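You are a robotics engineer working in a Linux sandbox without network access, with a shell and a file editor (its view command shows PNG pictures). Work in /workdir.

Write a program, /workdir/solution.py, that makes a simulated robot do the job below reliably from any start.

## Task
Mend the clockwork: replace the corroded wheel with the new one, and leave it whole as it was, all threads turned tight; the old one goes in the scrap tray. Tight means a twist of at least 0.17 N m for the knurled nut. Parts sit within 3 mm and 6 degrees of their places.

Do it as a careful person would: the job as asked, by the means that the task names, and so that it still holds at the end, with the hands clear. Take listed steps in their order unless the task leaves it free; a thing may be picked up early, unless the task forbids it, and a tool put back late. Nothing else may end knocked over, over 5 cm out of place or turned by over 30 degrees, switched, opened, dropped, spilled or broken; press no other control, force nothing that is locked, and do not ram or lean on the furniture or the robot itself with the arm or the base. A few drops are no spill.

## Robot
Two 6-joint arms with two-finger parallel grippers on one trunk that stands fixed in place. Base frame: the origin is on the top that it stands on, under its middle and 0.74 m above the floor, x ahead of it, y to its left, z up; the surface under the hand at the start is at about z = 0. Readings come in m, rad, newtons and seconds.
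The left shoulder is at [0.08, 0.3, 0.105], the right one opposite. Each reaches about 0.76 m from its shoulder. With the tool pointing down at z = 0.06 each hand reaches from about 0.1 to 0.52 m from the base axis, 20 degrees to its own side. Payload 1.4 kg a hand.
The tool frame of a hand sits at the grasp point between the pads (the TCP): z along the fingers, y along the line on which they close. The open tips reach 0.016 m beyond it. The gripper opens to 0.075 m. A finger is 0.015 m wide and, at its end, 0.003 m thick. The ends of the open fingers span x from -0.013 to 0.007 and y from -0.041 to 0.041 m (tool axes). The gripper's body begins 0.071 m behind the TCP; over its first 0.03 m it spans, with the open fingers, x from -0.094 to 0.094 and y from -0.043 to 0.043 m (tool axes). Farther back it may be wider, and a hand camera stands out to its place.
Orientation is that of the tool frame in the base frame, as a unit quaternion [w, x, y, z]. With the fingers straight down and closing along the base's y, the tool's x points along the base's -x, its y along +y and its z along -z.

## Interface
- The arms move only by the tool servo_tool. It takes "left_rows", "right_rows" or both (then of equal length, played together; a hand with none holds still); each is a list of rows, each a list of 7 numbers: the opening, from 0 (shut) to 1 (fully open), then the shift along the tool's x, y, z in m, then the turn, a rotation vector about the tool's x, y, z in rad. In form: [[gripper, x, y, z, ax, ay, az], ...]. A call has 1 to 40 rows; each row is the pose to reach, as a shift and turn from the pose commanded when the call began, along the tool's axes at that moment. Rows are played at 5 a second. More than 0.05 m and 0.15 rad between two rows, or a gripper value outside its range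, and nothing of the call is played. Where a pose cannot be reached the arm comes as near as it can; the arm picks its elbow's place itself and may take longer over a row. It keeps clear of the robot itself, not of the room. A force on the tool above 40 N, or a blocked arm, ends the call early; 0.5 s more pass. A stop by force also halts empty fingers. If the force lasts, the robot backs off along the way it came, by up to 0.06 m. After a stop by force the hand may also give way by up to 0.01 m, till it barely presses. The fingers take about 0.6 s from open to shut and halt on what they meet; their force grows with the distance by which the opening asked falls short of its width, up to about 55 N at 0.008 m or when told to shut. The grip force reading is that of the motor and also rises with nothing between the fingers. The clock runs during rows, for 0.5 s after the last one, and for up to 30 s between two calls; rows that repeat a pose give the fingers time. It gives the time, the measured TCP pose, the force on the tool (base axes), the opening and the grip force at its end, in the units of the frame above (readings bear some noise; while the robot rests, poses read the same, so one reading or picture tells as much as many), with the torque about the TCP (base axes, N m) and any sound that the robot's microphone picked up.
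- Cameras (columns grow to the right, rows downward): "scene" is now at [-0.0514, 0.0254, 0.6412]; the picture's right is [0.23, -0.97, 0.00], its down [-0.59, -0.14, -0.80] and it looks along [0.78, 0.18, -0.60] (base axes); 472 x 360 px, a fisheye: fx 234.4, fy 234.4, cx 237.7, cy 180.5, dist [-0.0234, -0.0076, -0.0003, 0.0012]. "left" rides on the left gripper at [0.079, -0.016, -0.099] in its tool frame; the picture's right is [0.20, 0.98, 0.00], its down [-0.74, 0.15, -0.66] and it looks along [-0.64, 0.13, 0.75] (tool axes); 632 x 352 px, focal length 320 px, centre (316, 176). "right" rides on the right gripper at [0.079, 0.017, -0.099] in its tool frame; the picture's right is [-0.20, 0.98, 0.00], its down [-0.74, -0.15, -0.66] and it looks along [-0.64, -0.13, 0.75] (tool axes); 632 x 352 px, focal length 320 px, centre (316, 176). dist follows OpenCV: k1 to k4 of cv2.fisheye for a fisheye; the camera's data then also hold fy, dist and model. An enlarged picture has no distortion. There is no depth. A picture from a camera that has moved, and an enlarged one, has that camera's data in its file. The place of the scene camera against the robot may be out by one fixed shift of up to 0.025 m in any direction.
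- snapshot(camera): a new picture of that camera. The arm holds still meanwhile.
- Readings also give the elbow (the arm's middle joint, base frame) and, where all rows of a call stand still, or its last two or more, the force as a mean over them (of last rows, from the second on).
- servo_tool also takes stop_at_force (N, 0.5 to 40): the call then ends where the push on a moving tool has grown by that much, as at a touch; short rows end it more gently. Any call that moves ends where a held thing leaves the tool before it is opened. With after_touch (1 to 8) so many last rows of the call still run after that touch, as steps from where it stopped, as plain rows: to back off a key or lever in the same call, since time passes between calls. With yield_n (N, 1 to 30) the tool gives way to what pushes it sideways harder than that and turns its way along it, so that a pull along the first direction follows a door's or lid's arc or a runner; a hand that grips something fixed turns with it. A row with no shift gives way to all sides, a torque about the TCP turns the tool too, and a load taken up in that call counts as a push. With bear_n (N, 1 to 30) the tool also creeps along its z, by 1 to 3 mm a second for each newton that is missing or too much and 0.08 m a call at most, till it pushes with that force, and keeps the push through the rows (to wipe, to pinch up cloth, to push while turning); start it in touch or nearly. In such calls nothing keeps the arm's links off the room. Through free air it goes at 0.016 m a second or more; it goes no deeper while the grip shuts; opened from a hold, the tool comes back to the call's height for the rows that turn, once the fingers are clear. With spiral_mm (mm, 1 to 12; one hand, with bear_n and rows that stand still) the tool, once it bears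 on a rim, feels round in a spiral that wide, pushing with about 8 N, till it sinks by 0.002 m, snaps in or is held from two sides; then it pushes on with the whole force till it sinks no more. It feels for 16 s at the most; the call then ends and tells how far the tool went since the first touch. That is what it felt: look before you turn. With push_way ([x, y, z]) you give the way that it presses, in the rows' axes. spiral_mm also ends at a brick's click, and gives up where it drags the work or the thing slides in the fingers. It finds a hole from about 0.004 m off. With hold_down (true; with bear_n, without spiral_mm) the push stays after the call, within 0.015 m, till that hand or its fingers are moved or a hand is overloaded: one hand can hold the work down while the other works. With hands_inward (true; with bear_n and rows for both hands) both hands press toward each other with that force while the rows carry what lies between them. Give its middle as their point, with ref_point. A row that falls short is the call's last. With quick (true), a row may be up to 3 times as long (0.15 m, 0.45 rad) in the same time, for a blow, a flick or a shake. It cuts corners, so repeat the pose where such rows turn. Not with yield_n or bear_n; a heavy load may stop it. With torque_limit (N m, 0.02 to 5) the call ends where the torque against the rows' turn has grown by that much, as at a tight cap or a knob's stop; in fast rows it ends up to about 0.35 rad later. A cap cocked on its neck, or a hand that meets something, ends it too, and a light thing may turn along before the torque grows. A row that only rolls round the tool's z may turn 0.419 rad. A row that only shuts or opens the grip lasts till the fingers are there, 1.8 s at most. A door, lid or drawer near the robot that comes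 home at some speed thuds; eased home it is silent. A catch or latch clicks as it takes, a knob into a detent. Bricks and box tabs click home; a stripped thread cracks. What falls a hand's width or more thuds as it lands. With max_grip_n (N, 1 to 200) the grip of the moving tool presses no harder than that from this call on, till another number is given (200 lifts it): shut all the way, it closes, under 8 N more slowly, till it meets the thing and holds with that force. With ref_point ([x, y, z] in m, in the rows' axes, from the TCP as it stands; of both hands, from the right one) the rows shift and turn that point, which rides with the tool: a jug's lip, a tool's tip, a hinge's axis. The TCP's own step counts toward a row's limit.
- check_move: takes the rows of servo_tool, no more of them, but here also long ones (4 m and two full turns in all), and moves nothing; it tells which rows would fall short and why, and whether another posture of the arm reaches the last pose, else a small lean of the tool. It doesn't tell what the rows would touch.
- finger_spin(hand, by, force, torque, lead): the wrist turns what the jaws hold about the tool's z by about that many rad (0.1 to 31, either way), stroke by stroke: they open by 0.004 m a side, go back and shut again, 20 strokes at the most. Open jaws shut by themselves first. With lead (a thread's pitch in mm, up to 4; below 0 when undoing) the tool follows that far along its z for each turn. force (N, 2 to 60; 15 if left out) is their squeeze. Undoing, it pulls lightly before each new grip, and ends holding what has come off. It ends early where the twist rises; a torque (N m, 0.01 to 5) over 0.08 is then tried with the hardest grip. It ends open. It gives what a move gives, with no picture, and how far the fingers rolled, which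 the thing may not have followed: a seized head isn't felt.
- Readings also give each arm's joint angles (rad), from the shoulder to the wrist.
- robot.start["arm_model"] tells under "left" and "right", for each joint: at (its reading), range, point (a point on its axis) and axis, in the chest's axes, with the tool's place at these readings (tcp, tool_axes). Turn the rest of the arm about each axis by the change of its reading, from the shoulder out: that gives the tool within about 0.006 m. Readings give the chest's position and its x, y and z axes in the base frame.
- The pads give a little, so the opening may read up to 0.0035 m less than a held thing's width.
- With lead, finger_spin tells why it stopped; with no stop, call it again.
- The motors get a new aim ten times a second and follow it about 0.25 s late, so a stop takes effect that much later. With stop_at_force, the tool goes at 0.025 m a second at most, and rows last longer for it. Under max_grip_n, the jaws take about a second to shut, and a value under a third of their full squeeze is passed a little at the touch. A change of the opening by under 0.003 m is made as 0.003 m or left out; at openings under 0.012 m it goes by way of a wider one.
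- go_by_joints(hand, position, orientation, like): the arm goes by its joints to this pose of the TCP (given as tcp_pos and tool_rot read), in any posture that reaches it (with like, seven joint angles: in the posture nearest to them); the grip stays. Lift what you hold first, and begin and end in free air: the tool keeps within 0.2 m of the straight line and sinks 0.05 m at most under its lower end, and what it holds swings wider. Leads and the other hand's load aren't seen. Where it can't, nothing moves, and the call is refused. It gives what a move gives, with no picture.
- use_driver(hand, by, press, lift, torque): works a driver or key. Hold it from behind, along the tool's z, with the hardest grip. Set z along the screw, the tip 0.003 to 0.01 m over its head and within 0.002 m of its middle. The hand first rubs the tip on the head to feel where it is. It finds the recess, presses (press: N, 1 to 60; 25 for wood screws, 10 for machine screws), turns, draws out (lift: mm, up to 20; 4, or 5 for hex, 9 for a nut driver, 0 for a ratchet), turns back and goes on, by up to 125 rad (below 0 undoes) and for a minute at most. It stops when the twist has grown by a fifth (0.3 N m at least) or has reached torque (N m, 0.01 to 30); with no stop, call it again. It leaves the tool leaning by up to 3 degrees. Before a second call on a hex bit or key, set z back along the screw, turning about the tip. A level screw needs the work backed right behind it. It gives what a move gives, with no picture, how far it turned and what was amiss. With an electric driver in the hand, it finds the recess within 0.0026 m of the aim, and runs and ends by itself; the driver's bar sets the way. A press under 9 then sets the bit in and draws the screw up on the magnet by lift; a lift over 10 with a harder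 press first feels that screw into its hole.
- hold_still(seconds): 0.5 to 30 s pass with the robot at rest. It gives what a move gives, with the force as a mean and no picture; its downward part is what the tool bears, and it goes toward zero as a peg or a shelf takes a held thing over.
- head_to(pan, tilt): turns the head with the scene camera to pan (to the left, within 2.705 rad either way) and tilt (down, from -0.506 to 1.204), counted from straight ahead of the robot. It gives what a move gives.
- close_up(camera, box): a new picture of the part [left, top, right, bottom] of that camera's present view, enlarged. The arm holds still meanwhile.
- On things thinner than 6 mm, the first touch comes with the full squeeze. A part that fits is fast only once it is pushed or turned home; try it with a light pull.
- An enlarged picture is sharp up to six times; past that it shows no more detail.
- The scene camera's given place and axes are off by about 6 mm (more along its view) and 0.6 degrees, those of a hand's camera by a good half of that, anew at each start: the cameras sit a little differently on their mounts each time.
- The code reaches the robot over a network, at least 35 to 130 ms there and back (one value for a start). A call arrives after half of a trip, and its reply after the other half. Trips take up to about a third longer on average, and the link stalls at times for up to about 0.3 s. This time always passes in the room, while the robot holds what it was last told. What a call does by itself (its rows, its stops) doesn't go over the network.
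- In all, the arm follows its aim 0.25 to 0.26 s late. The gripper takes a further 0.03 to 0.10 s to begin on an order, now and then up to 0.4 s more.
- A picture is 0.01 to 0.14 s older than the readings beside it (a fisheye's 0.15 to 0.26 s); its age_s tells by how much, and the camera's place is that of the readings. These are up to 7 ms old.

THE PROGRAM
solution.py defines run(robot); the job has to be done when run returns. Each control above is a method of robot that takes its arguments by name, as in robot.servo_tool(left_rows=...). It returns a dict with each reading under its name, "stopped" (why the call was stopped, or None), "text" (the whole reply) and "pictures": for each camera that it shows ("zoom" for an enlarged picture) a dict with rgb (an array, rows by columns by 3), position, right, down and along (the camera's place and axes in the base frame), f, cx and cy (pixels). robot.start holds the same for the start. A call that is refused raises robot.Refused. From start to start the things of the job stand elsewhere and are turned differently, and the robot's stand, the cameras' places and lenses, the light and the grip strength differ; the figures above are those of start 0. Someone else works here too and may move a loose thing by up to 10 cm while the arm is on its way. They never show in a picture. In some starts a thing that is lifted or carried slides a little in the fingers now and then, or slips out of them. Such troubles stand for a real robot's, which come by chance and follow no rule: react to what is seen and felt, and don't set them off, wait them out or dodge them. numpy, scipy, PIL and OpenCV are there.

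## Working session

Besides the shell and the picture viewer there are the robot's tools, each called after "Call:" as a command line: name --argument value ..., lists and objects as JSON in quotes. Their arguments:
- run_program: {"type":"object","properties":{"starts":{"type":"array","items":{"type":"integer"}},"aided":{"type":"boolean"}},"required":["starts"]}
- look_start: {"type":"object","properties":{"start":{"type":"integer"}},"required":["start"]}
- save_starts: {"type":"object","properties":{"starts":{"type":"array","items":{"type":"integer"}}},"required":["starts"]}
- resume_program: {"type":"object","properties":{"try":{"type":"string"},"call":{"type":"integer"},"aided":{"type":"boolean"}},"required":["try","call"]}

Start 0 reads:
time_s: 0.0
left_tcp_pos: [0.397, 0.2968, 0.1109]
left_tool_rot: [-0.011, 0.001, 1.0, -0.002]
left_wrist_force: [0.5, 0.5, 0.0]
left_moment: [-0.01, -0.03, -0.02]
left_grip_width: 0.075
left_grasp_force: 0.1
left_joint angles: [0.007, 0.447, 0.0, 1.335, 1.379, 1.567, 0.005]
left_elbow: [0.1941, 0.299, 0.3429]
right_tcp_pos: [0.3985, -0.2973, 0.119]
right_tool_rot: [-0.013, -0.008, 1.0, 0.003]
right_wrist_force: [0.2, -0.7, -0.3]
right_moment: [0.0, 0.0, -0.01]
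right_grip_width: 0.075
right_grasp_force: 0.0
right_joint angles: [0.007, 0.459, 0.0, 1.286, 1.422, 1.566, -0.009]
right_elbow: [0.197, -0.2989, 0.3421]
chest position: [-0.0, 0.0, 0.105]
chest axes: [[1.0, 0.0, 0.0], [0.0, 1.0, 0.0], [0.0, 0.0, 1.0]]
head pan, tilt: [0.23, 0.646]
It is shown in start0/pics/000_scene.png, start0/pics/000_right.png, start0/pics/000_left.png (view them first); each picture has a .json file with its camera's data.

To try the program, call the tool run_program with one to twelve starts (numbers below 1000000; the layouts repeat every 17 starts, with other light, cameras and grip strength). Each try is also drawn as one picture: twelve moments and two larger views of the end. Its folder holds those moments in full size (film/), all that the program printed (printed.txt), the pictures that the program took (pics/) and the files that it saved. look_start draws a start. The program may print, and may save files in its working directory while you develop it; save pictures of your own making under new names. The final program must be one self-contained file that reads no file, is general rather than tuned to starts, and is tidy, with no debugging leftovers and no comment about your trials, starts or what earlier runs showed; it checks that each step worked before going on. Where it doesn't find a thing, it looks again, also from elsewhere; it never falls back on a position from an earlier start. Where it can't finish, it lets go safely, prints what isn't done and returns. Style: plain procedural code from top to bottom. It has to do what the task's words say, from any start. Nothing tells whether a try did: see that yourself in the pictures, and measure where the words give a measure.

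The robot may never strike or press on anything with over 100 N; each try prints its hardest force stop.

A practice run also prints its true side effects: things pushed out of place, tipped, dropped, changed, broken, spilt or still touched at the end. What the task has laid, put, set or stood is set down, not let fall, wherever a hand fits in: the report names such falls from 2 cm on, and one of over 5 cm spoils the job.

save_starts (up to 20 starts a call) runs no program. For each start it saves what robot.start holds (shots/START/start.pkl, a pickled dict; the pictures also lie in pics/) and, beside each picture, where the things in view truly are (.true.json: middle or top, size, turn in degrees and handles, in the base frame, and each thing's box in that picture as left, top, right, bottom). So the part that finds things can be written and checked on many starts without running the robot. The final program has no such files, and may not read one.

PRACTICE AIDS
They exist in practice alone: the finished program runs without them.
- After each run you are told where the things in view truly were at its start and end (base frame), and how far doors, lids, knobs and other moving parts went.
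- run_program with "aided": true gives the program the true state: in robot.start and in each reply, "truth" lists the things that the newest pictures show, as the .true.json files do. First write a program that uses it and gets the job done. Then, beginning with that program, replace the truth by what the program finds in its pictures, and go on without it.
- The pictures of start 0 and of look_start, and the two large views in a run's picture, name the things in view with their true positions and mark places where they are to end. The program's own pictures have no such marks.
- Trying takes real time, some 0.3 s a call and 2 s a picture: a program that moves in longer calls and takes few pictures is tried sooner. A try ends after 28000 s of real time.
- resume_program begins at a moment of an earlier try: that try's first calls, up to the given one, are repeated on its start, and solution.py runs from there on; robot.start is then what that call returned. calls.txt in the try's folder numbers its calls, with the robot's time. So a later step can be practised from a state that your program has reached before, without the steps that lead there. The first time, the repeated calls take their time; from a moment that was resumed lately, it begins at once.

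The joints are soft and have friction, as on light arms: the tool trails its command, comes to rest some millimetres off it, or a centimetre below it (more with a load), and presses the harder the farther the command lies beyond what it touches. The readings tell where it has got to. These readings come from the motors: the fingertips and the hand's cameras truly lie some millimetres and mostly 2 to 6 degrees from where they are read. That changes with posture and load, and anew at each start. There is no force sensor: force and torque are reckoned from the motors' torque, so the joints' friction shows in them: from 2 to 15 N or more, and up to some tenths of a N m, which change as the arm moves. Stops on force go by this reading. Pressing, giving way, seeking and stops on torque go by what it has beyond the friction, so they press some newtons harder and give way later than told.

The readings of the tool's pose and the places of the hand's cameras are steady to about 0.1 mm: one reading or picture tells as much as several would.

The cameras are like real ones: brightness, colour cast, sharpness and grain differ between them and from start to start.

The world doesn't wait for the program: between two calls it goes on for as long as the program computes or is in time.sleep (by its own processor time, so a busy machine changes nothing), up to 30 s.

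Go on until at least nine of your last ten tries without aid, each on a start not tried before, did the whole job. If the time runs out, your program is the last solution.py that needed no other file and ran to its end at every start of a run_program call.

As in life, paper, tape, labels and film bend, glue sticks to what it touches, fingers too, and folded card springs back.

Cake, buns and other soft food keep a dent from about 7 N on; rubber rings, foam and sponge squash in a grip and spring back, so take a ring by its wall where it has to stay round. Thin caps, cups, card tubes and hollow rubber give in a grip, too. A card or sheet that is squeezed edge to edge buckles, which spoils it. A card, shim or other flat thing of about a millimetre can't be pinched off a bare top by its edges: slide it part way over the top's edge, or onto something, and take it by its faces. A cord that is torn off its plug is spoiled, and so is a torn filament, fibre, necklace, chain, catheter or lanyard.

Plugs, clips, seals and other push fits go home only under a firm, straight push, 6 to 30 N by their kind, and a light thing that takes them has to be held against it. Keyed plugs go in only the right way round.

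```bash
cd /workdir; ls -laR . | head -50; cat start0/pics/*.json; nproc; free -g; python3 -V; pip list 2>/dev/null
```

```text
.:
total 16
drwxr-xr-x  4 agent agent 4096 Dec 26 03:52 .
drwxr-xr-x 22 root  root  4096 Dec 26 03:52 ..
drwxr-xr-x  2 agent agent 4096 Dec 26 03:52 pics
drwxr-xr-x  3 agent agent 4096 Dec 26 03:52 start0

./pics:
total 8
drwxr-xr-x 2 agent agent 4096 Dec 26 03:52 .
drwxr-xr-x 4 agent agent 4096 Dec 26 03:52 ..

./start0:
total 12
drwxr-xr-x 3 agent agent 4096 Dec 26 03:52 .
drwxr-xr-x 4 agent agent 4096 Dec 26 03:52 ..
drwxr-xr-x 2 agent agent 4096 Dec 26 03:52 pics

./start0/pics:
total 848
drwxr-xr-x 2 agent agent   4096 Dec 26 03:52 .
drwxr-xr-x 3 agent agent   4096 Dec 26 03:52 ..
-rw-r--r-- 1 agent agent    196 Jan  1  1970 000_left.json
-rw-r--r-- 1 agent agent 273482 Jan  1  1970 000_left.png
-rw-r--r-- 1 agent agent    201 Jan  1  1970 000_right.json
-rw-r--r-- 1 agent agent 297665 Jan  1  1970 000_right.png
-rw-r--r-- 1 agent agent    277 Jan  1  1970 000_scene.json
-rw-r--r-- 1 agent agent 271542 Jan  1  1970 000_scene.png
{"position": [0.3194, 0.2813, 0.2115], "right": [-0.1999, 0.9799, 0.0021], "down": [0.7531, 0.1523, 0.64], "along": [0.6268, 0.1295, -0.7684], "f": 319.5, "cx": 316.0, "cy": 176.0, "age_s": 0.017}{"position": [0.3218, -0.2819, 0.2216], "right": [0.1901, 0.9818, -0.0001], "down": [0.7582, -0.1468, 0.6352], "along": [0.6237, -0.1208, -0.7723], "f": 319.5, "cx": 316.0, "cy": 176.0, "age_s": 0.032}{"position": [-0.0514, 0.0254, 0.6412], "right": [0.2276, -0.9737, 0.0], "down": [-0.5864, -0.1371, -0.7983], "along": [0.7774, 0.1817, -0.6022], "f": 234.4, "cx": 237.7, "cy": 180.5, "fy": 234.4, "dist": [-0.0234, -0.0076, -0.0003, 0.0012], "model": "fisheye", "age_s": 0.181}2
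               total        used        free      shared  buff/cache   available
Mem:               3           0           3           0           0           3
Swap:              0           0           0
Python 3.13.15
```

View /workdir/start0/pics/000_scene.png

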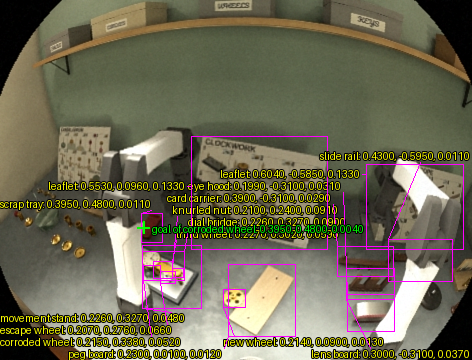

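View /workdir/start0/pics/000_right.png

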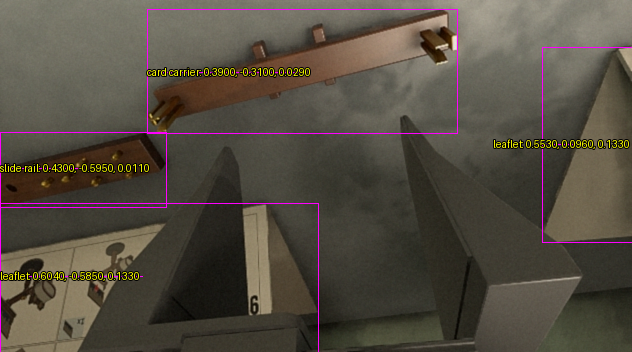

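View /workdir/start0/pics/000_left.png

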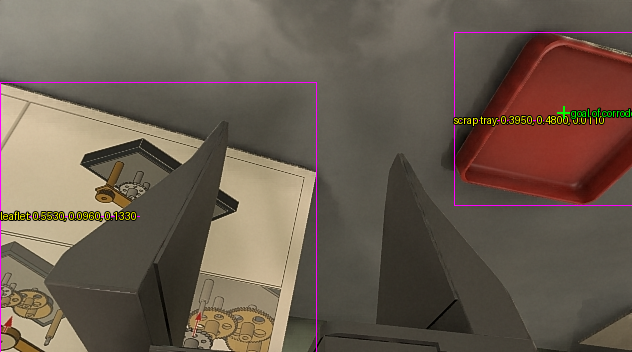

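Call:
save_starts --starts '[0,1,2,3,4,5,6,7,8,9,10,11,12,13,14,15,16]'

```text
shots/0: start.pkl, pics/000_scene.true.json, pics/000_right.true.json, pics/000_left.true.json
shots/1: start.pkl, pics/000_scene.true.json, pics/000_right.true.json, pics/000_left.true.json
shots/2: start.pkl, pics/000_scene.true.json, pics/000_right.true.json, pics/000_left.true.json
shots/3: start.pkl, pics/000_scene.true.json, pics/000_right.true.json, pics/000_left.true.json
shots/4: start.pkl, pics/000_scene.true.json, pics/000_right.true.json, pics/000_left.true.json
shots/5: start.pkl, pics/000_scene.true.json, pics/000_right.true.json, pics/000_left.true.json
shots/6: start.pkl, pics/000_scene.true.json, pics/000_right.true.json, pics/000_left.true.json
shots/7: start.pkl, pics/000_scene.true.json, pics/000_right.true.json, pics/000_left.true.json
shots/8: start.pkl, pics/000_scene.true.json, pics/000_right.true.json, pics/000_left.true.json
shots/9: start.pkl, pics/000_scene.true.json, pics/000_right.true.json, pics/000_left.true.json
shots/10: start.pkl, pics/000_scene.true.json, pics/000_right.true.json, pics/000_left.true.json
shots/11: start.pkl, pics/000_scene.true.json, pics/000_right.true.json, pics/000_left.true.json
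shots/12: start.pkl, pics/000_scene.true.json, pics/000_right.true.json, pics/000_left.true.json
shots/13: start.pkl, pics/000_scene.true.json, pics/000_right.true.json, pics/000_left.true.json
shots/14: start.pkl, pics/000_scene.true.json, pics/000_right.true.json, pics/000_left.true.json
shots/15: start.pkl, pics/000_scene.true.json, pics/000_right.true.json, pics/000_left.true.json
shots/16: start.pkl, pics/000_scene.true.json, pics/000_right.true.json, pics/000_left.true.json
```

```bash
cd /workdir; ls shots/0/pics; cat shots/0/pics/000_scene.true.json; echo; python3 -c "
import pickle,numpy as np
s=pickle.load(open('shots/0/start.pkl','rb'))
for k,v in s.items():
    if k=='pictures':
        for c,p in v.items(): print(c,{a:(b if a!='rgb' else b.shape) for a,b in p.items()})
    else: print(k,':',v)
"
```

```text
000_left.json
000_left.png
000_left.true.json
000_right.json
000_right.png
000_right.true.json
000_scene.json
000_scene.png
000_scene.true.json
{"time_s": 0.0, "things": [{"name": "movement stand", "centre": [0.226, 0.327, 0.048], "size": [0.22, 0.12, 0.096], "yaw": -100.0, "tilt": 0, "foot_top_z": [0.0, 0.096], "box": [142, 245, 201, 308]}, {"name": "third wheel", "centre": [0.227, 0.302, 0.059], "size": [0.052, 0.052, 0.025], "yaw": -100.0, "tilt": 0, "foot_top_z": [0.046, 0.071], "box": [153, 261, 172, 278]}, {"name": "escape wheel", "centre": [0.207, 0.276, 0.066], "size": [0.042, 0.042, 0.025], "yaw": -100.0, "tilt": 0, "foot_top_z": [0.053, 0.078], "box": [160, 271, 175, 283]}, {"name": "new wheel", "centre": [0.214, 0.09, 0.013], "size": [0.06, 0.06, 0.025], "yaw": -42.0, "tilt": 8, "foot_top_z": [-0.004, 0.031], "box": [223, 289, 245, 307]}, {"name": "dial bridge", "centre": [0.226, 0.327, 0.09], "size": [0.2, 0.054, 0.016], "yaw": -100.0, "tilt":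 0, "foot_top_z": [0.082, 0.098], "box": [142, 251, 184, 280]}, {"name": "knurled nut", "centre": [0.21, 0.24, 0.091], "size": [0.025, 0.025, 0.013], "yaw": -100.0, "tilt": 0, "foot_top_z": [0.085, 0.098], "box": [172, 268, 183, 277]}, {"name": "corroded wheel", "centre": [0.215, 0.338, 0.052], "size": [0.06, 0.06, 0.025], "yaw": -100.0, "tilt": 0, "foot_top_z": [0.039, 0.064], "box": [143, 265, 160, 280]}, {"name": "movement scrap", "top": [0.395, 0.48, 0.004], "size": [0.114, 0.104], "yaw": -90.0}, {"name": "card carrier", "centre": [0.39, -0.31, 0.029], "size": [0.038, 0.192, 0.058], "yaw": 0.0, "tilt": 0, "foot_top_z": [0.0, 0.058], "box": [337, 246, 393, 276]}, {"name": "lens board", "centre": [0.3, -0.31, 0.037], "size": [0.021, 0.12, 0.074], "yaw": 0.0, "tilt": 0, "foot_top_z": [0.0, 0.074], "box": [346, 268, 394, 299]}, {"name": "scrap tray", "centre": [0.395, 0.48, 0.011], "size": [0.12, 0.11, 0.022], "yaw": -90.0, "tilt": 0, "foot_top_z": [0.0, 0.022], "box": [141, 213, 162, 242]}, {"name": "eye hood", "centre": [0.199, -0.31, 0.031], "size": [0.047, 0.122, 0.062], "yaw": 0.0, "tilt": 0, "foot_top_z": [0.0, 0.062], "box": [347, 294, 394, 331]}, {"name": "leaflet", "centre": [0.553, 0.096, 0.133], "size": [0.42, 0.193, 0.265], "yaw": -96.0, "tilt": 0, "foot_top_z": [0.0, 0.265], "box": [191, 136, 327, 249]}, {"name": "slide rail", "centre": [0.43, -0.595, 0.011], "size": [0.3, 0.032, 0.022], "yaw": -90.0, "tilt": 0, "foot_top_z": [0.0, 0.022], "box": [388, 239, 452, 281]}, {"name": "peg board", "centre": [0.23, 0.01, 0.012], "size": [0.09, 0.21, 0.024], "yaw": -112.0, "tilt": 0, "foot_top_z": [0.0, 0.024], "box": [228, 264, 295, 336]}, {"name": "leaflet", "centre": [0.604, -0.585, 0.133], "size": [0.42, 0.193, 0.265], "yaw": -90.0, "tilt": 0, "foot_top_z": [0.0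, 0.265], "box": [366, 164, 463, 249]}]}
stopped : None
text : time_s: 0.0
left_tcp_pos: [0.397, 0.2968, 0.1109]
left_tool_rot: [-0.011, 0.001, 1.0, -0.002]
left_wrist_force: [0.5, 0.5, 0.0]
left_moment: [-0.01, -0.03, -0.02]
left_grip_width: 0.075
left_grasp_force: 0.1
left_joint angles: [0.007, 0.447, 0.0, 1.335, 1.379, 1.567, 0.005]
left_elbow: [0.1941, 0.299, 0.3429]
right_tcp_pos: [0.3985, -0.2973, 0.119]
right_tool_rot: [-0.013, -0.008, 1.0, 0.003]
right_wrist_force: [0.2, -0.7, -0.3]
right_moment: [0.0, 0.0, -0.01]
right_grip_width: 0.075
right_grasp_force: 0.0
right_joint angles: [0.007, 0.459, 0.0, 1.286, 1.422, 1.566, -0.009]
right_elbow: [0.197, -0.2989, 0.3421]
chest position: [-0.0, 0.0, 0.105]
chest axes: [[1.0, 0.0, 0.0], [0.0, 1.0, 0.0], [0.0, 0.0, 1.0]]
head pan, tilt: [0.23, 0.646]
time_s : 0.0
left_tcp_pos : [0.397, 0.2968, 0.1109]
left_tool_rot : [-0.011, 0.001, 1.0, -0.002]
left_wrist_force : [0.5, 0.5, 0.0]
left_moment : [-0.01, -0.03, -0.02]
left_grip_width : 0.075
left_grasp_force : 0.1
left_joint angles : [0.007, 0.447, 0.0, 1.335, 1.379, 1.567, 0.005]
left_elbow : [0.1941, 0.299, 0.3429]
right_tcp_pos : [0.3985, -0.2973, 0.119]
right_tool_rot : [-0.013, -0.008, 1.0, 0.003]
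right_wrist_force : [0.2, -0.7, -0.3]
right_moment : [0.0, 0.0, -0.01]
right_grip_width : 0.075
right_grasp_force : 0.0
right_joint angles : [0.007, 0.459, 0.0, 1.286, 1.422, 1.566, -0.009]
right_elbow : [0.197, -0.2989, 0.3421]
chest position : [-0.0, 0.0, 0.105]
chest axes : [[1.0, 0.0, 0.0], [0.0, 1.0, 0.0], [0.0, 0.0, 1.0]]
head pan, tilt : [0.23, 0.646]
scene {'position': array([-0.0514,  0.0254,  0.6412]), 'right': array([ 0.2276, -0.9737,  0.    ]), 'down': array([-0.5864, -0.1371, -0.7983]), 'along': array([ 0.7774,  0.1817, -0.6022]), 'f': 234.4, 'cx': 237.7, 'cy': 180.5, 'fy': 234.4, 'dist': array([-0.0234, -0.0076, -0.0003,  0.0012]), 'model': 'fisheye', 'age_s': 0.181, 'rgb': (360, 472, 3)}
right {'position': array([ 0.3218, -0.2819,  0.2216]), 'right': array([ 1.901e-01,  9.818e-01, -1.000e-04]), 'down': array([ 0.7582, -0.1468,  0.6352]), 'along': array([ 0.6237, -0.1208, -0.7723]), 'f': 319.5, 'cx': 316.0, 'cy': 176.0, 'age_s': 0.032, 'rgb': (352, 632, 3)}
left {'position': array([0.3194, 0.2813, 0.2115]), 'right': array([-0.1999,  0.9799,  0.0021]), 'down': array([0.7531, 0.1523, 0.64  ]), 'along': array([ 0.6268,  0.1295, -0.7684]), 'f': 319.5, 'cx': 316.0, 'cy': 176.0, 'age_s': 0.017, 'rgb': (352, 632, 3)}
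arm_model : {'left': {'at': [0.00681, 0.44698, 0.0, 1.33588, 1.37951, 1.56731, 0.00559], 'range': [[-2.58309, 3.01942], [-1.53589, 2.05949], [0.0, 0.0], [0.03491, 3.05433], [-1.53589, 1.53589], [0.03491, 3.10669], [-2.05949, 2.05949]], 'point': [[0.06, 0.3, -0.0409], [0.08, 0.2998, 0.0], [0.08, 0.2998, 0.0], [0.1941, 0.2991, 0.2381], [0.4463, 0.2973, 0.2452], [0.4842, 0.2971, 0.1703], [0.444, 0.2972, 0.1359]], 'axis': [[0.0, 0.0, -1.0], [0.0069, 1.0, 0.0], [0.0, 0.0, 0.0], [0.0069, 1.0, 0.0], [0.0069, 1.0, 0.0], [0.9998, -0.0069, -0.0209], [0.0209, 0.0034, 0.9998]], 'slides': [False, False, False, False, False, False, False], 'tcp': [0.3972, 0.2968, 0.0058], 'tool_axes': [[-0.9998, 0.0013, 0.0209], [0.0013, 1.0, -0.0034], [-0.0209, -0.0034, -0.9998]]}, 'right': {'at': [0.00698, 0.45955, 0.0, 1.28561, 1.42262, 1.56643, -0.00803], 'range': [[-2.58309, 3.01942], [-1.53589, 2.05949], [0.0, 0.0], [0.03491, 3.05433], [-1.53589, 1.53589], [0.03491, 3.10669], [-2.05949, 2.05949]], 'point': [[0.06, -0.3, -0.0409], [0.08, -0.2998, 0.0], [0.08, -0.2998, 0.0], [0.1971, -0.299, 0.2366], [0.4488, -0.2973, 0.2532], [0.4863, -0.297, 0.1782], [0.4459, -0.2972, 0.1439]], 'axis': [[0.0, 0.0, 1.0], [-0.0069, 1.0, 0.0], [0.0, 0.0, 0.0], [-0.0069, 1.0, 0.0], [-0.0069, 1.0, 0.0], [-0.9996, -0.0069, 0.0262], [-0.0263, 0.0043, -0.9996]], 'slides': [False, False, False, False, False, False, False], 'tcp': [0.3985, -0.2973, 0.0141], 'tool_axes': [[-0.9995, -0.0149, 0.0262], [-0.0148, 0.9999, 0.0046], [-0.0263, 0.0043, -0.9996]]}}
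```

```bash
cd /workdir; python3 -c "
import cv2,numpy as np,scipy,PIL
print(cv2.__version__,np.__version__,scipy.__version__,PIL.__version__)
import pickle
ims=[pickle.load(open(f'shots/{i}/start.pkl','rb'))['pictures']['scene']['rgb'] for i in range(17)]
print([i.shape for i in ims])
ims=[cv2.resize(i,(472,360)) for i in ims]
ims+= [np.zeros_like(ims[0])]
for k in range(2):
  M=np.vstack([np.hstack(ims[k*9+r*3:k*9+r*3+3]) for r in range(3)])
  cv2.imwrite(f'pics/m{k}.png',M[:,:,::-1])
"; python3 -c "import matplotlib" ; python3 -c "import mujoco"
```

```text
4.12.0 2.3.5 1.16.1 12.3.0
[(360, 472, 3), (360, 472, 3), (360, 472, 3), (360, 472, 3), (360, 472, 3), (360, 472, 3), (360, 472, 3), (360, 472, 3), (360, 472, 3), (360, 472, 3), (360, 472, 3), (360, 472, 3), (360, 472, 3), (360, 472, 3), (360, 472, 3), (360, 472, 3), (360, 472, 3)]Traceback (most recent call last):
  File "<string>", line 1, in <module>
    import matplotlib
ModuleNotFoundError: No module named 'matplotlib'
```

View /workdir/pics/m0.png

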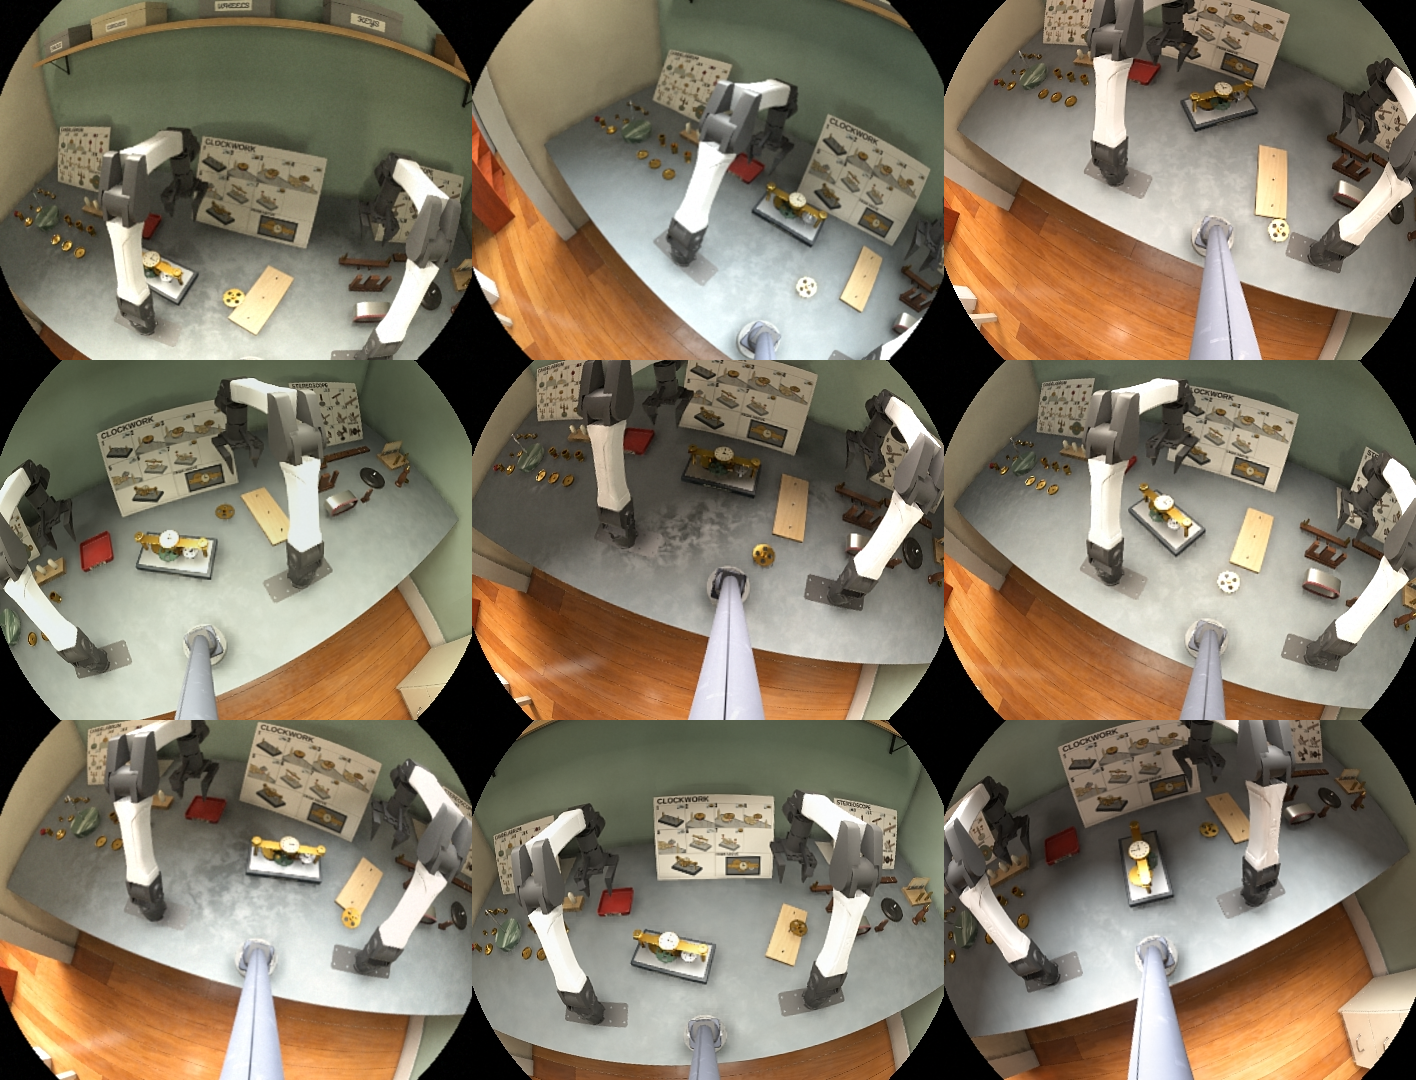

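```bash
cd /workdir; python3 -c "
import json,pickle,numpy as np
for i in range(17):
    s=pickle.load(open(f'shots/{i}/start.pkl','rb'))
    print('--',i,s['head pan, tilt'],s['left_tcp_pos'],s['right_tcp_pos'],s['chest position'], s['pictures']['scene']['position'])
    T={}
    for c in ['scene','left','right']:
        for t in json.load(open(f'shots/{i}/pics/000_{c}.true.json'))['things']:
            T[t['name']+str(t.get('centre'))]=t
    for t in T.values():
        if t['name'] in ('movement stand','new wheel','knurled nut','corroded wheel','scrap tray','peg board','dial bridge'):
            print('   ',t['name'],t.get('centre'),t['size'],t['yaw'],t['tilt'])
    print('    others',[(t['name'],t.get('centre',[0,0])[:2]) for t in T.values() if t['name'] not in ('movement stand','new wheel','knurled nut','corroded wheel','scrap tray','peg board','dial bridge','movement scrap','third wheel','escape wheel')])
"
```

```text
-- 0 [0.23, 0.646] [0.397, 0.2968, 0.1109] [0.3985, -0.2973, 0.119] [-0.0, 0.0, 0.105] [-0.0514  0.0254  0.6412]
    movement stand [0.226, 0.327, 0.048] [0.22, 0.12, 0.096] -100.0 0
    new wheel [0.214, 0.09, 0.013] [0.06, 0.06, 0.025] -42.0 8
    dial bridge [0.226, 0.327, 0.09] [0.2, 0.054, 0.016] -100.0 0
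    knurled nut [0.21, 0.24, 0.091] [0.025, 0.025, 0.013] -100.0 0
    corroded wheel [0.215, 0.338, 0.052] [0.06, 0.06, 0.025] -100.0 0
    scrap tray [0.395, 0.48, 0.011] [0.12, 0.11, 0.022] -90.0 0
    peg board [0.23, 0.01, 0.012] [0.09, 0.21, 0.024] -112.0 0
    others [('card carrier', [0.39, -0.31]), ('lens board', [0.3, -0.31]), ('eye hood', [0.199, -0.31]), ('leaflet', [0.553, 0.096]), ('slide rail', [0.43, -0.595]), ('leaflet', [0.604, -0.585])]
-- 1 [0.733, 0.84] [0.3976, 0.2969, 0.106] [0.3979, -0.2973, 0.1206] [-0.0001, -0.0, 0.1051] [-0.0861  0.0664  0.6208]
    movement stand [0.367, 0.141, 0.048] [0.22, 0.12, 0.096] -86.0 0
    new wheel [0.198, -0.023, 0.013] [0.06, 0.06, 0.025] 52.0 0
    dial bridge [0.367, 0.141, 0.09] [0.2, 0.054, 0.016] -86.0 0
    knurled nut [0.362, 0.229, 0.091] [0.025, 0.025, 0.013] -86.0 0
    knurled nut [0.373, 0.053, 0.091] [0.025, 0.025, 0.013] -86.0 0
    corroded wheel [0.355, 0.149, 0.052] [0.06, 0.06, 0.025] -86.0 0
    scrap tray [0.445, 0.38, 0.011] [0.12, 0.11, 0.022] -90.0 0
    peg board [0.33, -0.175, 0.012] [0.09, 0.21, 0.024] -90.0 0
    others [('spring barrel', [0.377, 0.181]), ('lens board', [0.35, -0.41]), ('card carrier', [0.44, -0.41]), ('eye hood', [0.249, -0.41]), ('dinner candle', [0.45, 0.55])]
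-- 2 [0.401, 1.19] [0.398, 0.2969, 0.118] [0.3967, -0.2971, 0.1236] [0.0, 0.0001, 0.1052] [-0.0973  0.0265  0.5911]
    movement stand [0.387, 0.112, 0.048] [0.22, 0.12, 0.096] -46.0 0
    new wheel [0.081, -0.16, 0.013] [0.06, 0.06, 0.025] -22.0 0
    dial bridge [0.387, 0.112, 0.09] [0.2, 0.054, 0.016] -46.0 0
    knurled nut [0.326, 0.176, 0.091] [0.025, 0.025, 0.013] -46.0 0
    knurled nut [0.447, 0.048, 0.091] [0.025, 0.025, 0.013] -46.0 0
    corroded wheel [0.372, 0.11, 0.052] [0.06, 0.06, 0.025] -46.0 0
    scrap tray [0.445, 0.43, 0.011] [0.12, 0.11, 0.022] -90.0 0
    peg board [0.209, -0.105, 0.012] [0.09, 0.21, 0.024] -78.0 0
    others [('spring barrel', [0.368, 0.149]), ('lens board', [0.35, -0.36]), ('card carrier', [0.44, -0.36]), ('eye hood', [0.249, -0.36]), ('leaflet', [0.658, 0.199]), ('short candle cup', [0.34, 0.615])]
-- 3 [-0.449, 1.026] [0.3979, 0.2973, 0.1138] [0.3975, -0.297, 0.1211] [0.0001, 0.0003, 0.105] [-0.0844 -0.0365  0.6036]
    movement stand [0.265, -0.02, 0.048] [0.22, 0.12, 0.096] -122.0 0
    new wheel [0.346, -0.207, 0.013] [0.06, 0.06, 0.025] 60.0 0
    dial bridge [0.265, -0.02, 0.09] [0.2, 0.054, 0.016] -122.0 0
    knurled nut [0.312, 0.054, 0.091] [0.025, 0.025, 0.013] -122.0 0
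    knurled nut [0.218, -0.094, 0.091] [0.025, 0.025, 0.013] -122.0 0
    corroded wheel [0.26, -0.006, 0.052] [0.06, 0.06, 0.025] -122.0 0
    scrap tray [0.395, 0.23, 0.011] [0.12, 0.11, 0.022] -90.0 0
    peg board [0.28, -0.325, 0.012] [0.09, 0.21, 0.024] -90.0 0
    others [('spring barrel', [0.297, 0.007]), ('dinner candle', [0.4, 0.4]), ('dinner candle', [0.4, 0.46]), ('short candle cup', [0.29, 0.415]), ('candle holder block', [0.4, 0.46])]
-- 4 [0.281, 1.201] [0.3973, 0.2969, 0.1136] [0.3983, -0.297, 0.1206] [0.0, -0.0001, 0.1049] [-0.0955  0.0186  0.5904]
    movement stand [0.328, 0.098, 0.048] [0.22, 0.12, 0.096] -90.0 0
    new wheel [0.11, -0.069, 0.013] [0.06, 0.06, 0.025] -179.0 0
    dial bridge [0.328, 0.098, 0.09] [0.2, 0.054, 0.016] -90.0 0
    knurled nut [0.328, 0.186, 0.091] [0.025, 0.025, 0.013] -90.0 0
    knurled nut [0.328, 0.01, 0.091] [0.025, 0.025, 0.013] -90.0 0
    corroded wheel [0.316, 0.107, 0.052] [0.06, 0.06, 0.025] -90.0 0
    scrap tray [0.395, 0.43, 0.011] [0.12, 0.11, 0.022] -90.0 0
    peg board [0.28, -0.125, 0.012] [0.09, 0.21, 0.024] -90.0 0
    others [('spring barrel', [0.34, 0.138]), ('card carrier', [0.39, -0.36]), ('lens board', [0.3, -0.36]), ('eye hood', [0.199, -0.36]), ('leaflet', [0.591, 0.09])]
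-- 5 [0.419, 1.031] [0.3975, 0.2974, 0.1132] [0.398, -0.2972, 0.12] [-0.0001, -0.0002, 0.105] [-0.0837  0.034   0.6032]
    movement stand [0.275, 0.239, 0.048] [0.22, 0.12, 0.096] -112.0 0
    new wheel [0.168, 0.002, 0.013] [0.06, 0.06, 0.025] -52.0 0
    dial bridge [0.275, 0.239, 0.09] [0.2, 0.054, 0.016] -112.0 0
    knurled nut [0.308, 0.32, 0.091] [0.025, 0.025, 0.013] -112.0 0
    knurled nut [0.242, 0.157, 0.091] [0.025, 0.025, 0.013] -112.0 0
    corroded wheel [0.267, 0.251, 0.052] [0.06, 0.06, 0.025] -112.0 0
    scrap tray [0.445, 0.53, 0.011] [0.12, 0.11, 0.022] -90.0 0
    others [('lens board', [0.35, -0.26]), ('card carrier', [0.44, -0.26]), ('eye hood', [0.249, -0.26]), ('dividing fin', [0.24, -0.4]), ('leaflet', [0.643, 0.158]), ('slide rail', [0.48, -0.545])]
-- 6 [0.278, 1.171] [0.3973, 0.2973, 0.1137] [0.3977, -0.2975, 0.1206] [0.0001, 0.0002, 0.1049] [-0.0926  0.0192  0.5924]
    movement stand [0.3, -0.017, 0.048] [0.22, 0.12, 0.096] -82.0 0
    new wheel [0.176, -0.239, 0.014] [0.06, 0.06, 0.025] 113.0 14
    dial bridge [0.3, -0.017, 0.09] [0.2, 0.054, 0.016] -82.0 0
    knurled nut [0.288, 0.071, 0.091] [0.025, 0.025, 0.013] -82.0 0
    knurled nut [0.312, -0.104, 0.091] [0.025, 0.025, 0.013] -82.0 0
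    corroded wheel [0.287, -0.009, 0.052] [0.06, 0.06, 0.025] -82.0 0
    scrap tray [0.445, 0.28, 0.011] [0.12, 0.11, 0.022] -90.0 0
    peg board [0.291, -0.27, 0.012] [0.09, 0.21, 0.024] -116.0 0
    others [('spring barrel', [0.307, 0.025]), ('dinner candle', [0.45, 0.45]), ('short candle cup', [0.34, 0.465]), ('dinner candle', [0.45, 0.51]), ('lens board', [0.35, -0.51])]
-- 7 [-0.082, 0.874] [0.3979, 0.2973, 0.1159] [0.3957, -0.297, 0.1232] [-0.0001, 0.0, 0.105] [-0.0637 -0.0079  0.6172]
    movement stand [0.23, 0.073, 0.048] [0.22, 0.12, 0.096] -108.0 0
    new wheel [0.283, -0.309, 0.025] [0.06, 0.06, 0.025] -169.0 0
    dial bridge [0.23, 0.073, 0.09] [0.2, 0.054, 0.016] -108.0 0
    knurled nut [0.256, 0.157, 0.091] [0.025, 0.025, 0.013] -108.0 0
    knurled nut [0.203, -0.011, 0.091] [0.025, 0.025, 0.013] -108.0 0
    corroded wheel [0.221, 0.085, 0.052] [0.06, 0.06, 0.025] -108.0 0
    scrap tray [0.445, 0.28, 0.011] [0.12, 0.11, 0.022] -90.0 0
    peg board [0.277, -0.276, 0.012] [0.09, 0.21, 0.024] -120.0 0
    others [('spring barrel', [0.253, 0.108]), ('dinner candle', [0.45, 0.45]), ('short candle cup', [0.34, 0.465]), ('dinner candle', [0.45, 0.51]), ('lens board', [0.35, -0.51])]
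-- 8 [-0.389, 1.201] [0.3977, 0.2972, 0.1017] [0.3996, -0.297, 0.1269] [0.0001, 0.0, 0.1049] [-0.0979 -0.0254  0.5904]
    movement stand [0.251, -0.053, 0.048] [0.22, 0.12, 0.096] -8.0 0
    new wheel [0.302, -0.279, 0.013] [0.06, 0.06, 0.025] 131.0 0
    dial bridge [0.251, -0.053, 0.09] [0.2, 0.054, 0.016] -8.0 0
    knurled nut [0.163, -0.041, 0.091] [0.025, 0.025, 0.013] -8.0 0
    knurled nut [0.338, -0.065, 0.091] [0.025, 0.025, 0.013] -8.0 0
    corroded wheel [0.24, -0.064, 0.052] [0.06, 0.06, 0.025] -8.0 0
    scrap tray [0.445, 0.18, 0.011] [0.12, 0.11, 0.022] -90.0 0
    peg board [0.33, -0.375, 0.012] [0.09, 0.21, 0.024] -90.0 0
    others [('spring barrel', [0.212, -0.036]), ('dinner candle', [0.45, 0.35]), ('short candle cup', [0.34, 0.365]), ('dinner candle', [0.45, 0.41]), ('candle holder block', [0.45, 0.41]), ('short candle cup', [0.34, 0.44]), ('dinner candle', [0.45, 0.47])]
-- 9 [0.34, 0.656] [0.3975, 0.2968, 0.1138] [0.3973, -0.2973, 0.1208] [-0.0, -0.0001, 0.1052] [-0.0553  0.0369  0.64  ]
    movement stand [0.286, 0.308, 0.048] [0.22, 0.12, 0.096] -94.0 0
    new wheel [0.258, -0.007, 0.014] [0.06, 0.06, 0.025] 112.0 14
    dial bridge [0.286, 0.308, 0.09] [0.2, 0.054, 0.016] -94.0 0
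    knurled nut [0.28, 0.221, 0.091] [0.025, 0.025, 0.013] -94.0 0
    corroded wheel [0.275, 0.318, 0.052] [0.06, 0.06, 0.025] -94.0 0
    scrap tray [0.445, 0.53, 0.011] [0.12, 0.11, 0.022] -90.0 0
    others [('spring barrel', [0.301, 0.347]), ('lens board', [0.35, -0.26]), ('card carrier', [0.44, -0.26]), ('eye hood', [0.249, -0.26]), ('dividing fin', [0.24, -0.4]), ('leaflet', [0.61, 0.164]), ('slide rail', [0.48, -0.545])]
-- 10 [-0.133, 0.724] [0.3975, 0.2971, 0.1135] [0.3978, -0.2973, 0.1207] [0.0, 0.0001, 0.105] [-0.0538 -0.0141  0.6327]
    movement stand [0.265, 0.042, 0.048] [0.22, 0.12, 0.096] -51.0 0
    new wheel [0.243, -0.364, 0.013] [0.06, 0.06, 0.025] 160.0 0
    dial bridge [0.265, 0.042, 0.09] [0.2, 0.054, 0.016] -51.0 0
    knurled nut [0.209, 0.11, 0.091] [0.025, 0.025, 0.013] -51.0 0
    knurled nut [0.32, -0.026, 0.091] [0.025, 0.025, 0.013] -51.0 0
    corroded wheel [0.25, 0.041, 0.052] [0.06, 0.06, 0.025] -51.0 0
    scrap tray [0.445, 0.28, 0.011] [0.12, 0.11, 0.022] -90.0 0
    peg board [0.33, -0.275, 0.012] [0.09, 0.21, 0.024] -90.0 0
    others [('spring barrel', [0.249, 0.081]), ('dinner candle', [0.45, 0.45]), ('short candle cup', [0.34, 0.465]), ('dinner candle', [0.45, 0.51]), ('lens board', [0.35, -0.51]), ('card carrier', [0.44, -0.51])]
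-- 11 [0.393, 1.201] [0.3964, 0.2966, 0.1177] [0.3978, -0.2975, 0.1249] [0.0001, -0.0, 0.105] [-0.098   0.0257  0.5904]
    movement stand [0.263, 0.078, 0.048] [0.22, 0.12, 0.096] -147.0 0
    new wheel [0.134, -0.148, 0.013] [0.06, 0.06, 0.025] -175.0 0
    dial bridge [0.263, 0.078, 0.09] [0.2, 0.054, 0.016] -147.0 0
    knurled nut [0.337, 0.125, 0.091] [0.025, 0.025, 0.013] -147.0 0
    knurled nut [0.189, 0.031, 0.091] [0.025, 0.025, 0.013] -147.0 0
    corroded wheel [0.264, 0.093, 0.052] [0.06, 0.06, 0.025] -147.0 0
    scrap tray [0.341, 0.293, 0.011] [0.12, 0.11, 0.022] -7.0 0
    peg board [0.277, -0.135, 0.012] [0.09, 0.21, 0.024] -114.0 0
    others [('lens board', [0.35, -0.36]), ('card carrier', [0.44, -0.36]), ('eye hood', [0.249, -0.36]), ('leaflet', [0.556, 0.155]), ('short candle cup', [0.34, 0.615])]
-- 12 [0.143, 0.723] [0.3949, 0.2972, 0.114] [0.3982, -0.2971, 0.1203] [-0.0001, 0.0, 0.105] [-0.0539  0.0152  0.6327]
    movement stand [0.278, -0.018, 0.048] [0.22, 0.12, 0.096] -81.0 0
    new wheel [0.372, -0.224, 0.014] [0.06, 0.06, 0.025] -46.0 12
    dial bridge [0.278, -0.017, 0.09] [0.2, 0.054, 0.016] -81.0 0
    knurled nut [0.265, 0.07, 0.091] [0.025, 0.025, 0.013] -81.0 0
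    knurled nut [0.291, -0.105, 0.091] [0.025, 0.025, 0.013] -81.0 0
    corroded wheel [0.264, -0.01, 0.052] [0.06, 0.06, 0.025] -81.0 0
    scrap tray [0.445, 0.28, 0.011] [0.12, 0.11, 0.022] -90.0 0
    peg board [0.343, -0.286, 0.012] [0.09, 0.21, 0.024] -86.0 0
    others [('spring barrel', [0.284, 0.024]), ('dinner candle', [0.45, 0.45]), ('short candle cup', [0.34, 0.465]), ('dinner candle', [0.45, 0.51]), ('lens board', [0.35, -0.51])]
-- 13 [0.634, 1.192] [0.3976, 0.2972, 0.1117] [0.3981, -0.2969, 0.1192] [0.0, -0.0003, 0.105] [-0.1052  0.0402  0.591 ]
    movement stand [0.414, 0.149, 0.048] [0.22, 0.12, 0.096] -88.0 0
    new wheel [0.225, 0.278, 0.013] [0.06, 0.06, 0.025] -77.0 0
    dial bridge [0.414, 0.149, 0.09] [0.2, 0.054, 0.016] -88.0 0
    knurled nut [0.411, 0.237, 0.091] [0.025, 0.025, 0.013] -88.0 0
    knurled nut [0.416, 0.061, 0.091] [0.025, 0.025, 0.013] -88.0 0
    corroded wheel [0.401, 0.158, 0.052] [0.06, 0.06, 0.025] -88.0 0
    scrap tray [0.445, 0.53, 0.011] [0.12, 0.11, 0.022] -90.0 0
    others [('spring barrel', [0.425, 0.189]), ('lens board', [0.35, -0.26]), ('card carrier', [0.44, -0.26]), ('eye hood', [0.249, -0.26]), ('dividing fin', [0.24, -0.4]), ('leaflet', [0.639, 0.34])]
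-- 14 [0.157, 0.689] [0.3974, 0.2966, 0.1111] [0.3979, -0.297, 0.1203] [-0.0003, -0.0, 0.105] [-0.0522  0.0171  0.6364]
    movement stand [0.358, 0.195, 0.048] [0.22, 0.12, 0.096] -62.0 0
    new wheel [0.153, 0.037, 0.013] [0.06, 0.06, 0.025] -31.0 0
    dial bridge [0.358, 0.195, 0.09] [0.2, 0.054, 0.016] -62.0 0
    knurled nut [0.317, 0.273, 0.091] [0.025, 0.025, 0.013] -62.0 0
    knurled nut [0.399, 0.117, 0.091] [0.025, 0.025, 0.013] -62.0 0
    corroded wheel [0.343, 0.197, 0.052] [0.06, 0.06, 0.025] -62.0 0
    scrap tray [0.395, 0.43, 0.011] [0.12, 0.11, 0.022] -90.0 0
    peg board [0.28, -0.125, 0.012] [0.09, 0.21, 0.024] -90.0 0
    others [('spring barrel', [0.35, 0.236]), ('card carrier', [0.39, -0.36]), ('lens board', [0.3, -0.36]), ('eye hood', [0.199, -0.36]), ('leaflet', [0.596, 0.112])]
-- 15 [0.26, 0.932] [0.3972, 0.2968, 0.114] [0.3971, -0.297, 0.1212] [-0.0001, 0.0002, 0.1051] [-0.071   0.0237  0.6118]
    movement stand [0.203, 0.06, 0.048] [0.22, 0.12, 0.096] -21.0 0
    new wheel [0.191, -0.094, 0.013] [0.06, 0.06, 0.025] 62.0 0
    dial bridge [0.203, 0.06, 0.09] [0.2, 0.054, 0.016] -21.0 0
    knurled nut [0.12, 0.091, 0.091] [0.025, 0.025, 0.013] -21.0 0
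    knurled nut [0.285, 0.029, 0.091] [0.025, 0.025, 0.013] -21.0 0
    corroded wheel [0.19, 0.052, 0.052] [0.06, 0.06, 0.025] -21.0 0
    scrap tray [0.445, 0.28, 0.011] [0.12, 0.11, 0.022] -90.0 0
    peg board [0.323, -0.191, 0.012] [0.09, 0.21, 0.024] -98.0 0
    others [('spring barrel', [0.17, 0.085]), ('dinner candle', [0.45, 0.45]), ('short candle cup', [0.34, 0.465]), ('dinner candle', [0.45, 0.51]), ('lens board', [0.35, -0.51]), ('card carrier', [0.44, -0.51])]
-- 16 [0.091, 0.674] [0.398, 0.2968, 0.1033] [0.3975, -0.2969, 0.1212] [0.0001, -0.0001, 0.1051] [-0.0504  0.01    0.6382]
    movement stand [0.21, 0.01, 0.048] [0.22, 0.12, 0.096] -84.0 0
    new wheel [0.222, -0.31, 0.025] [0.06, 0.06, 0.025] -105.0 0
    dial bridge [0.21, 0.01, 0.09] [0.2, 0.054, 0.016] -84.0 0
    knurled nut [0.201, 0.098, 0.091] [0.025, 0.025, 0.013] -84.0 0
    knurled nut [0.219, -0.077, 0.091] [0.025, 0.025, 0.013] -84.0 0
    corroded wheel [0.197, 0.018, 0.052] [0.06, 0.06, 0.025] -84.0 0
    scrap tray [0.445, 0.28, 0.011] [0.12, 0.11, 0.022] -90.0 0
    peg board [0.254, -0.302, 0.012] [0.09, 0.21, 0.024] -60.0 0
    others [('spring barrel', [0.218, 0.051]), ('dinner candle', [0.45, 0.45]), ('short candle cup', [0.34, 0.465]), ('dinner candle', [0.45, 0.51]), ('lens board', [0.35, -0.51])]
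```

```bash
cd /workdir; cat > solution.py <<'EOF'
import numpy as np, cv2
def proj(c,p):
    d=np.array(p)-c['position']
    x,y,z=d@c['right'],d@c['down'],d@c['along']
    if c.get('model')=='fisheye':
        r=np.hypot(x,y);th=np.arctan2(r,z);k=c['dist']
        td=th*(1+k[0]*th**2+k[1]*th**4+k[2]*th**6+k[3]*th**8)
        return np.array([c['cx']+c['f']*td*x/r,c['cy']+c['fy']*td*y/r])
    return np.array([c['cx']+c['f']*x/z,c['cy']+c['f']*y/z])
def run(robot):
    s=robot.start
    print(s['truth'])
    r=robot.head_to(pan=0.0,tilt=0.85)
    print(r['text'])
    r=robot.snapshot(camera='scene')
    print(r.keys())
    c=r['pictures']['scene']
    T=r['truth']
    print(T)
    things=T['things'] if isinstance(T,dict) else T
    for t in things:
        if t['name'] in('leaflet','movement stand','new wheel','peg board','scrap tray'):
            u,v=proj(c,t['centre'])
            if t['name']=='leaflet':
                if abs(t['centre'][1])>0.4: continue
                for du in(-30,30):
                    for dv in(-22,22):
                        z=robot.close_up(camera='scene',box=[u+du-40,v+dv-30,u+du+40,v+dv+30])
            else:
                z=robot.close_up(camera='scene',box=[u-50,v-40,u+50,v+40])
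            print(t['name'],{k:(v if k!='rgb' else v.shape) for k,v in z['pictures']['zoom'].items()},z['time_s'])
EOF
```

```text
(no output)
```

Call:
run_program --starts '[7]' --aided true

```text
start 7: the program crashed; ended at 1 s after 3 calls; force stops 0; side effects: none; picture: runs/002_start7/film.png
truly, at the start (base frame, m): movement stand middle [0.23, 0.073, 0.048], turned -108.0 degrees; spring barrel middle [0.253, 0.108, 0.043], turned -108.0 degrees; third wheel middle [0.229, 0.049, 0.059], turned -108.0 degrees; escape wheel middle [0.205, 0.025, 0.066], turned -108.0 degrees; new wheel middle [0.283, -0.309, 0.025], turned -169.0 degrees; dial bridge middle [0.23, 0.073, 0.09], turned -108.0 degrees; knurled nut middle [0.256, 0.157, 0.091], turned -108.0 degrees; knurled nut middle [0.203, -0.011, 0.091], turned -108.0 degrees; corroded wheel middle [0.221, 0.085, 0.052], turned -108.0 degrees; movement scrap top [0.445, 0.28, 0.004], turned -90.0 degrees; scrap tray middle [0.445, 0.28, 0.011], turned -90.0 degrees; peg board middle [0.277, -0.276, 0.012], turned -120.0 degrees; dinner candle middle [0.45, 0.45, 0.038], turned -90.0 degrees; short candle cup middle [0.34, 0.465, 0.018], turned -90.0 degrees; dinner candle middle [0.45, 0.51, 0.038], turned -90.0 degrees; lens board middle [0.35, -0.51, 0.037], turned 0.0 degrees
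truly, at the end (base frame, m): movement stand middle [0.23, 0.073, 0.048], turned -108.0 degrees; spring barrel middle [0.253, 0.108, 0.043], turned -108.0 degrees; third wheel middle [0.229, 0.049, 0.059], turned -108.0 degrees; escape wheel middle [0.205, 0.025, 0.066], turned -108.0 degrees; new wheel middle [0.283, -0.309, 0.025], turned -169.0 degrees; dial bridge middle [0.23, 0.073, 0.09], turned -108.0 degrees; knurled nut middle [0.256, 0.157, 0.091], turned -108.0 degrees; knurled nut middle [0.203, -0.011, 0.091], turned -108.0 degrees; corroded wheel middle [0.221, 0.085, 0.052], turned -108.0 degrees; movement scrap top [0.445, 0.28, 0.004], turned -90.0 degrees; scrap tray middle [0.445, 0.28, 0.011], turned -90.0 degrees; peg board middle [0.277, -0.276, 0.012], turned -120.0 degrees; dinner candle middle [0.45, 0.45, 0.038], turned -90.0 degrees; short candle cup middle [0.34, 0.465, 0.018], turned -90.0 degrees; dinner candle middle [0.45, 0.51, 0.038], turned -90.0 degrees; lens board middle [0.35, -0.51, 0.037], turned 0.0 degrees
oot_top_z': [0.028, 0.057]}, {'name': 'third wheel', 'centre': [0.229, 0.049, 0.059], 'size': [0.052, 0.052, 0.025], 'yaw': -108.0, 'tilt': 0, 'foot_top_z': [0.046, 0.071]}, {'name': 'escape wheel', 'centre': [0.205, 0.025, 0.066], 'size': [0.042, 0.042, 0.025], 'yaw': -108.0, 'tilt': 0, 'foot_top_z': [0.053, 0.078]}, {'name': 'new wheel', 'centre': [0.283, -0.309, 0.025], 'size': [0.06, 0.06, 0.025], 'yaw': -169.0, 'tilt': 0, 'foot_top_z': [0.012, 0.037]}, {'name': 'dial bridge', 'centre': [0.23, 0.073, 0.09], 'size': [0.2, 0.054, 0.016], 'yaw': -108.0, 'tilt': 0, 'foot_top_z': [0.082, 0.098]}, {'name': 'knurled nut', 'centre': [0.256, 0.157, 0.091], 'size': [0.025, 0.025, 0.013], 'yaw': -108.0, 'tilt': 0, 'foot_top_z':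 [0.085, 0.098]}, {'name': 'knurled nut', 'centre': [0.203, -0.011, 0.091], 'size': [0.025, 0.025, 0.013], 'yaw': -108.0, 'tilt': 0, 'foot_top_z': [0.085, 0.098]}, {'name': 'corroded wheel', 'centre': [0.221, 0.085, 0.052], 'size': [0.06, 0.06, 0.025], 'yaw': -108.0, 'tilt': 0, 'foot_top_z': [0.039, 0.064]}, {'name': 'movement scrap', 'top': [0.445, 0.28, 0.004], 'size': [0.114, 0.104], 'yaw': -90.0}, {'name': 'scrap tray', 'centre': [0.445, 0.28, 0.011], 'size': [0.12, 0.11, 0.022], 'yaw': -90.0, 'tilt': 0, 'foot_top_z': [0.0, 0.022]}, {'name': 'peg board', 'centre': [0.277, -0.276, 0.012], 'size': [0.09, 0.21, 0.024], 'yaw': -120.0, 'tilt': 0, 'foot_top_z': [0.0, 0.024]}, {'name': 'dinner candle', 'centre': [0.45, 0.45, 0.038], 'size': [0.02, 0.02, 0.066], 'yaw': -90.0, 'tilt': 0, 'foot_top_z': [0.005, 0.071]}, {'name': 'short candle cup', 'centre': [0.34, 0.465, 0.018], 'size': [0.03, 0.03, 0.036], 'yaw': -90.0, 'tilt': 0, 'foot_top_z': [0.0, 0.036]}, {'name': 'dinner candle', 'centre': [0.45, 0.51, 0.038], 'size': [0.02, 0.02, 0.066], 'yaw': -90.0, 'tilt': 0, 'foot_top_z': [0.005, 0.071]}, {'name': 'lens board', 'centre': [0.35, -0.51, 0.037], 'size': [0.021, 0.12, 0.074], 'yaw': 0.0, 'tilt': 0, 'foot_top_z': [0.0, 0.074]}]
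Traceback (most recent call last):
  File "solution.py", line 31, in run
    print(t['name'],{k:(v if k!='rgb' else v.shape) for k,v in z['pictures']['zoom'].items()},z['time_s'])
                                                                                              ~^^^^^^^^^^
KeyError: 'time_s'
```

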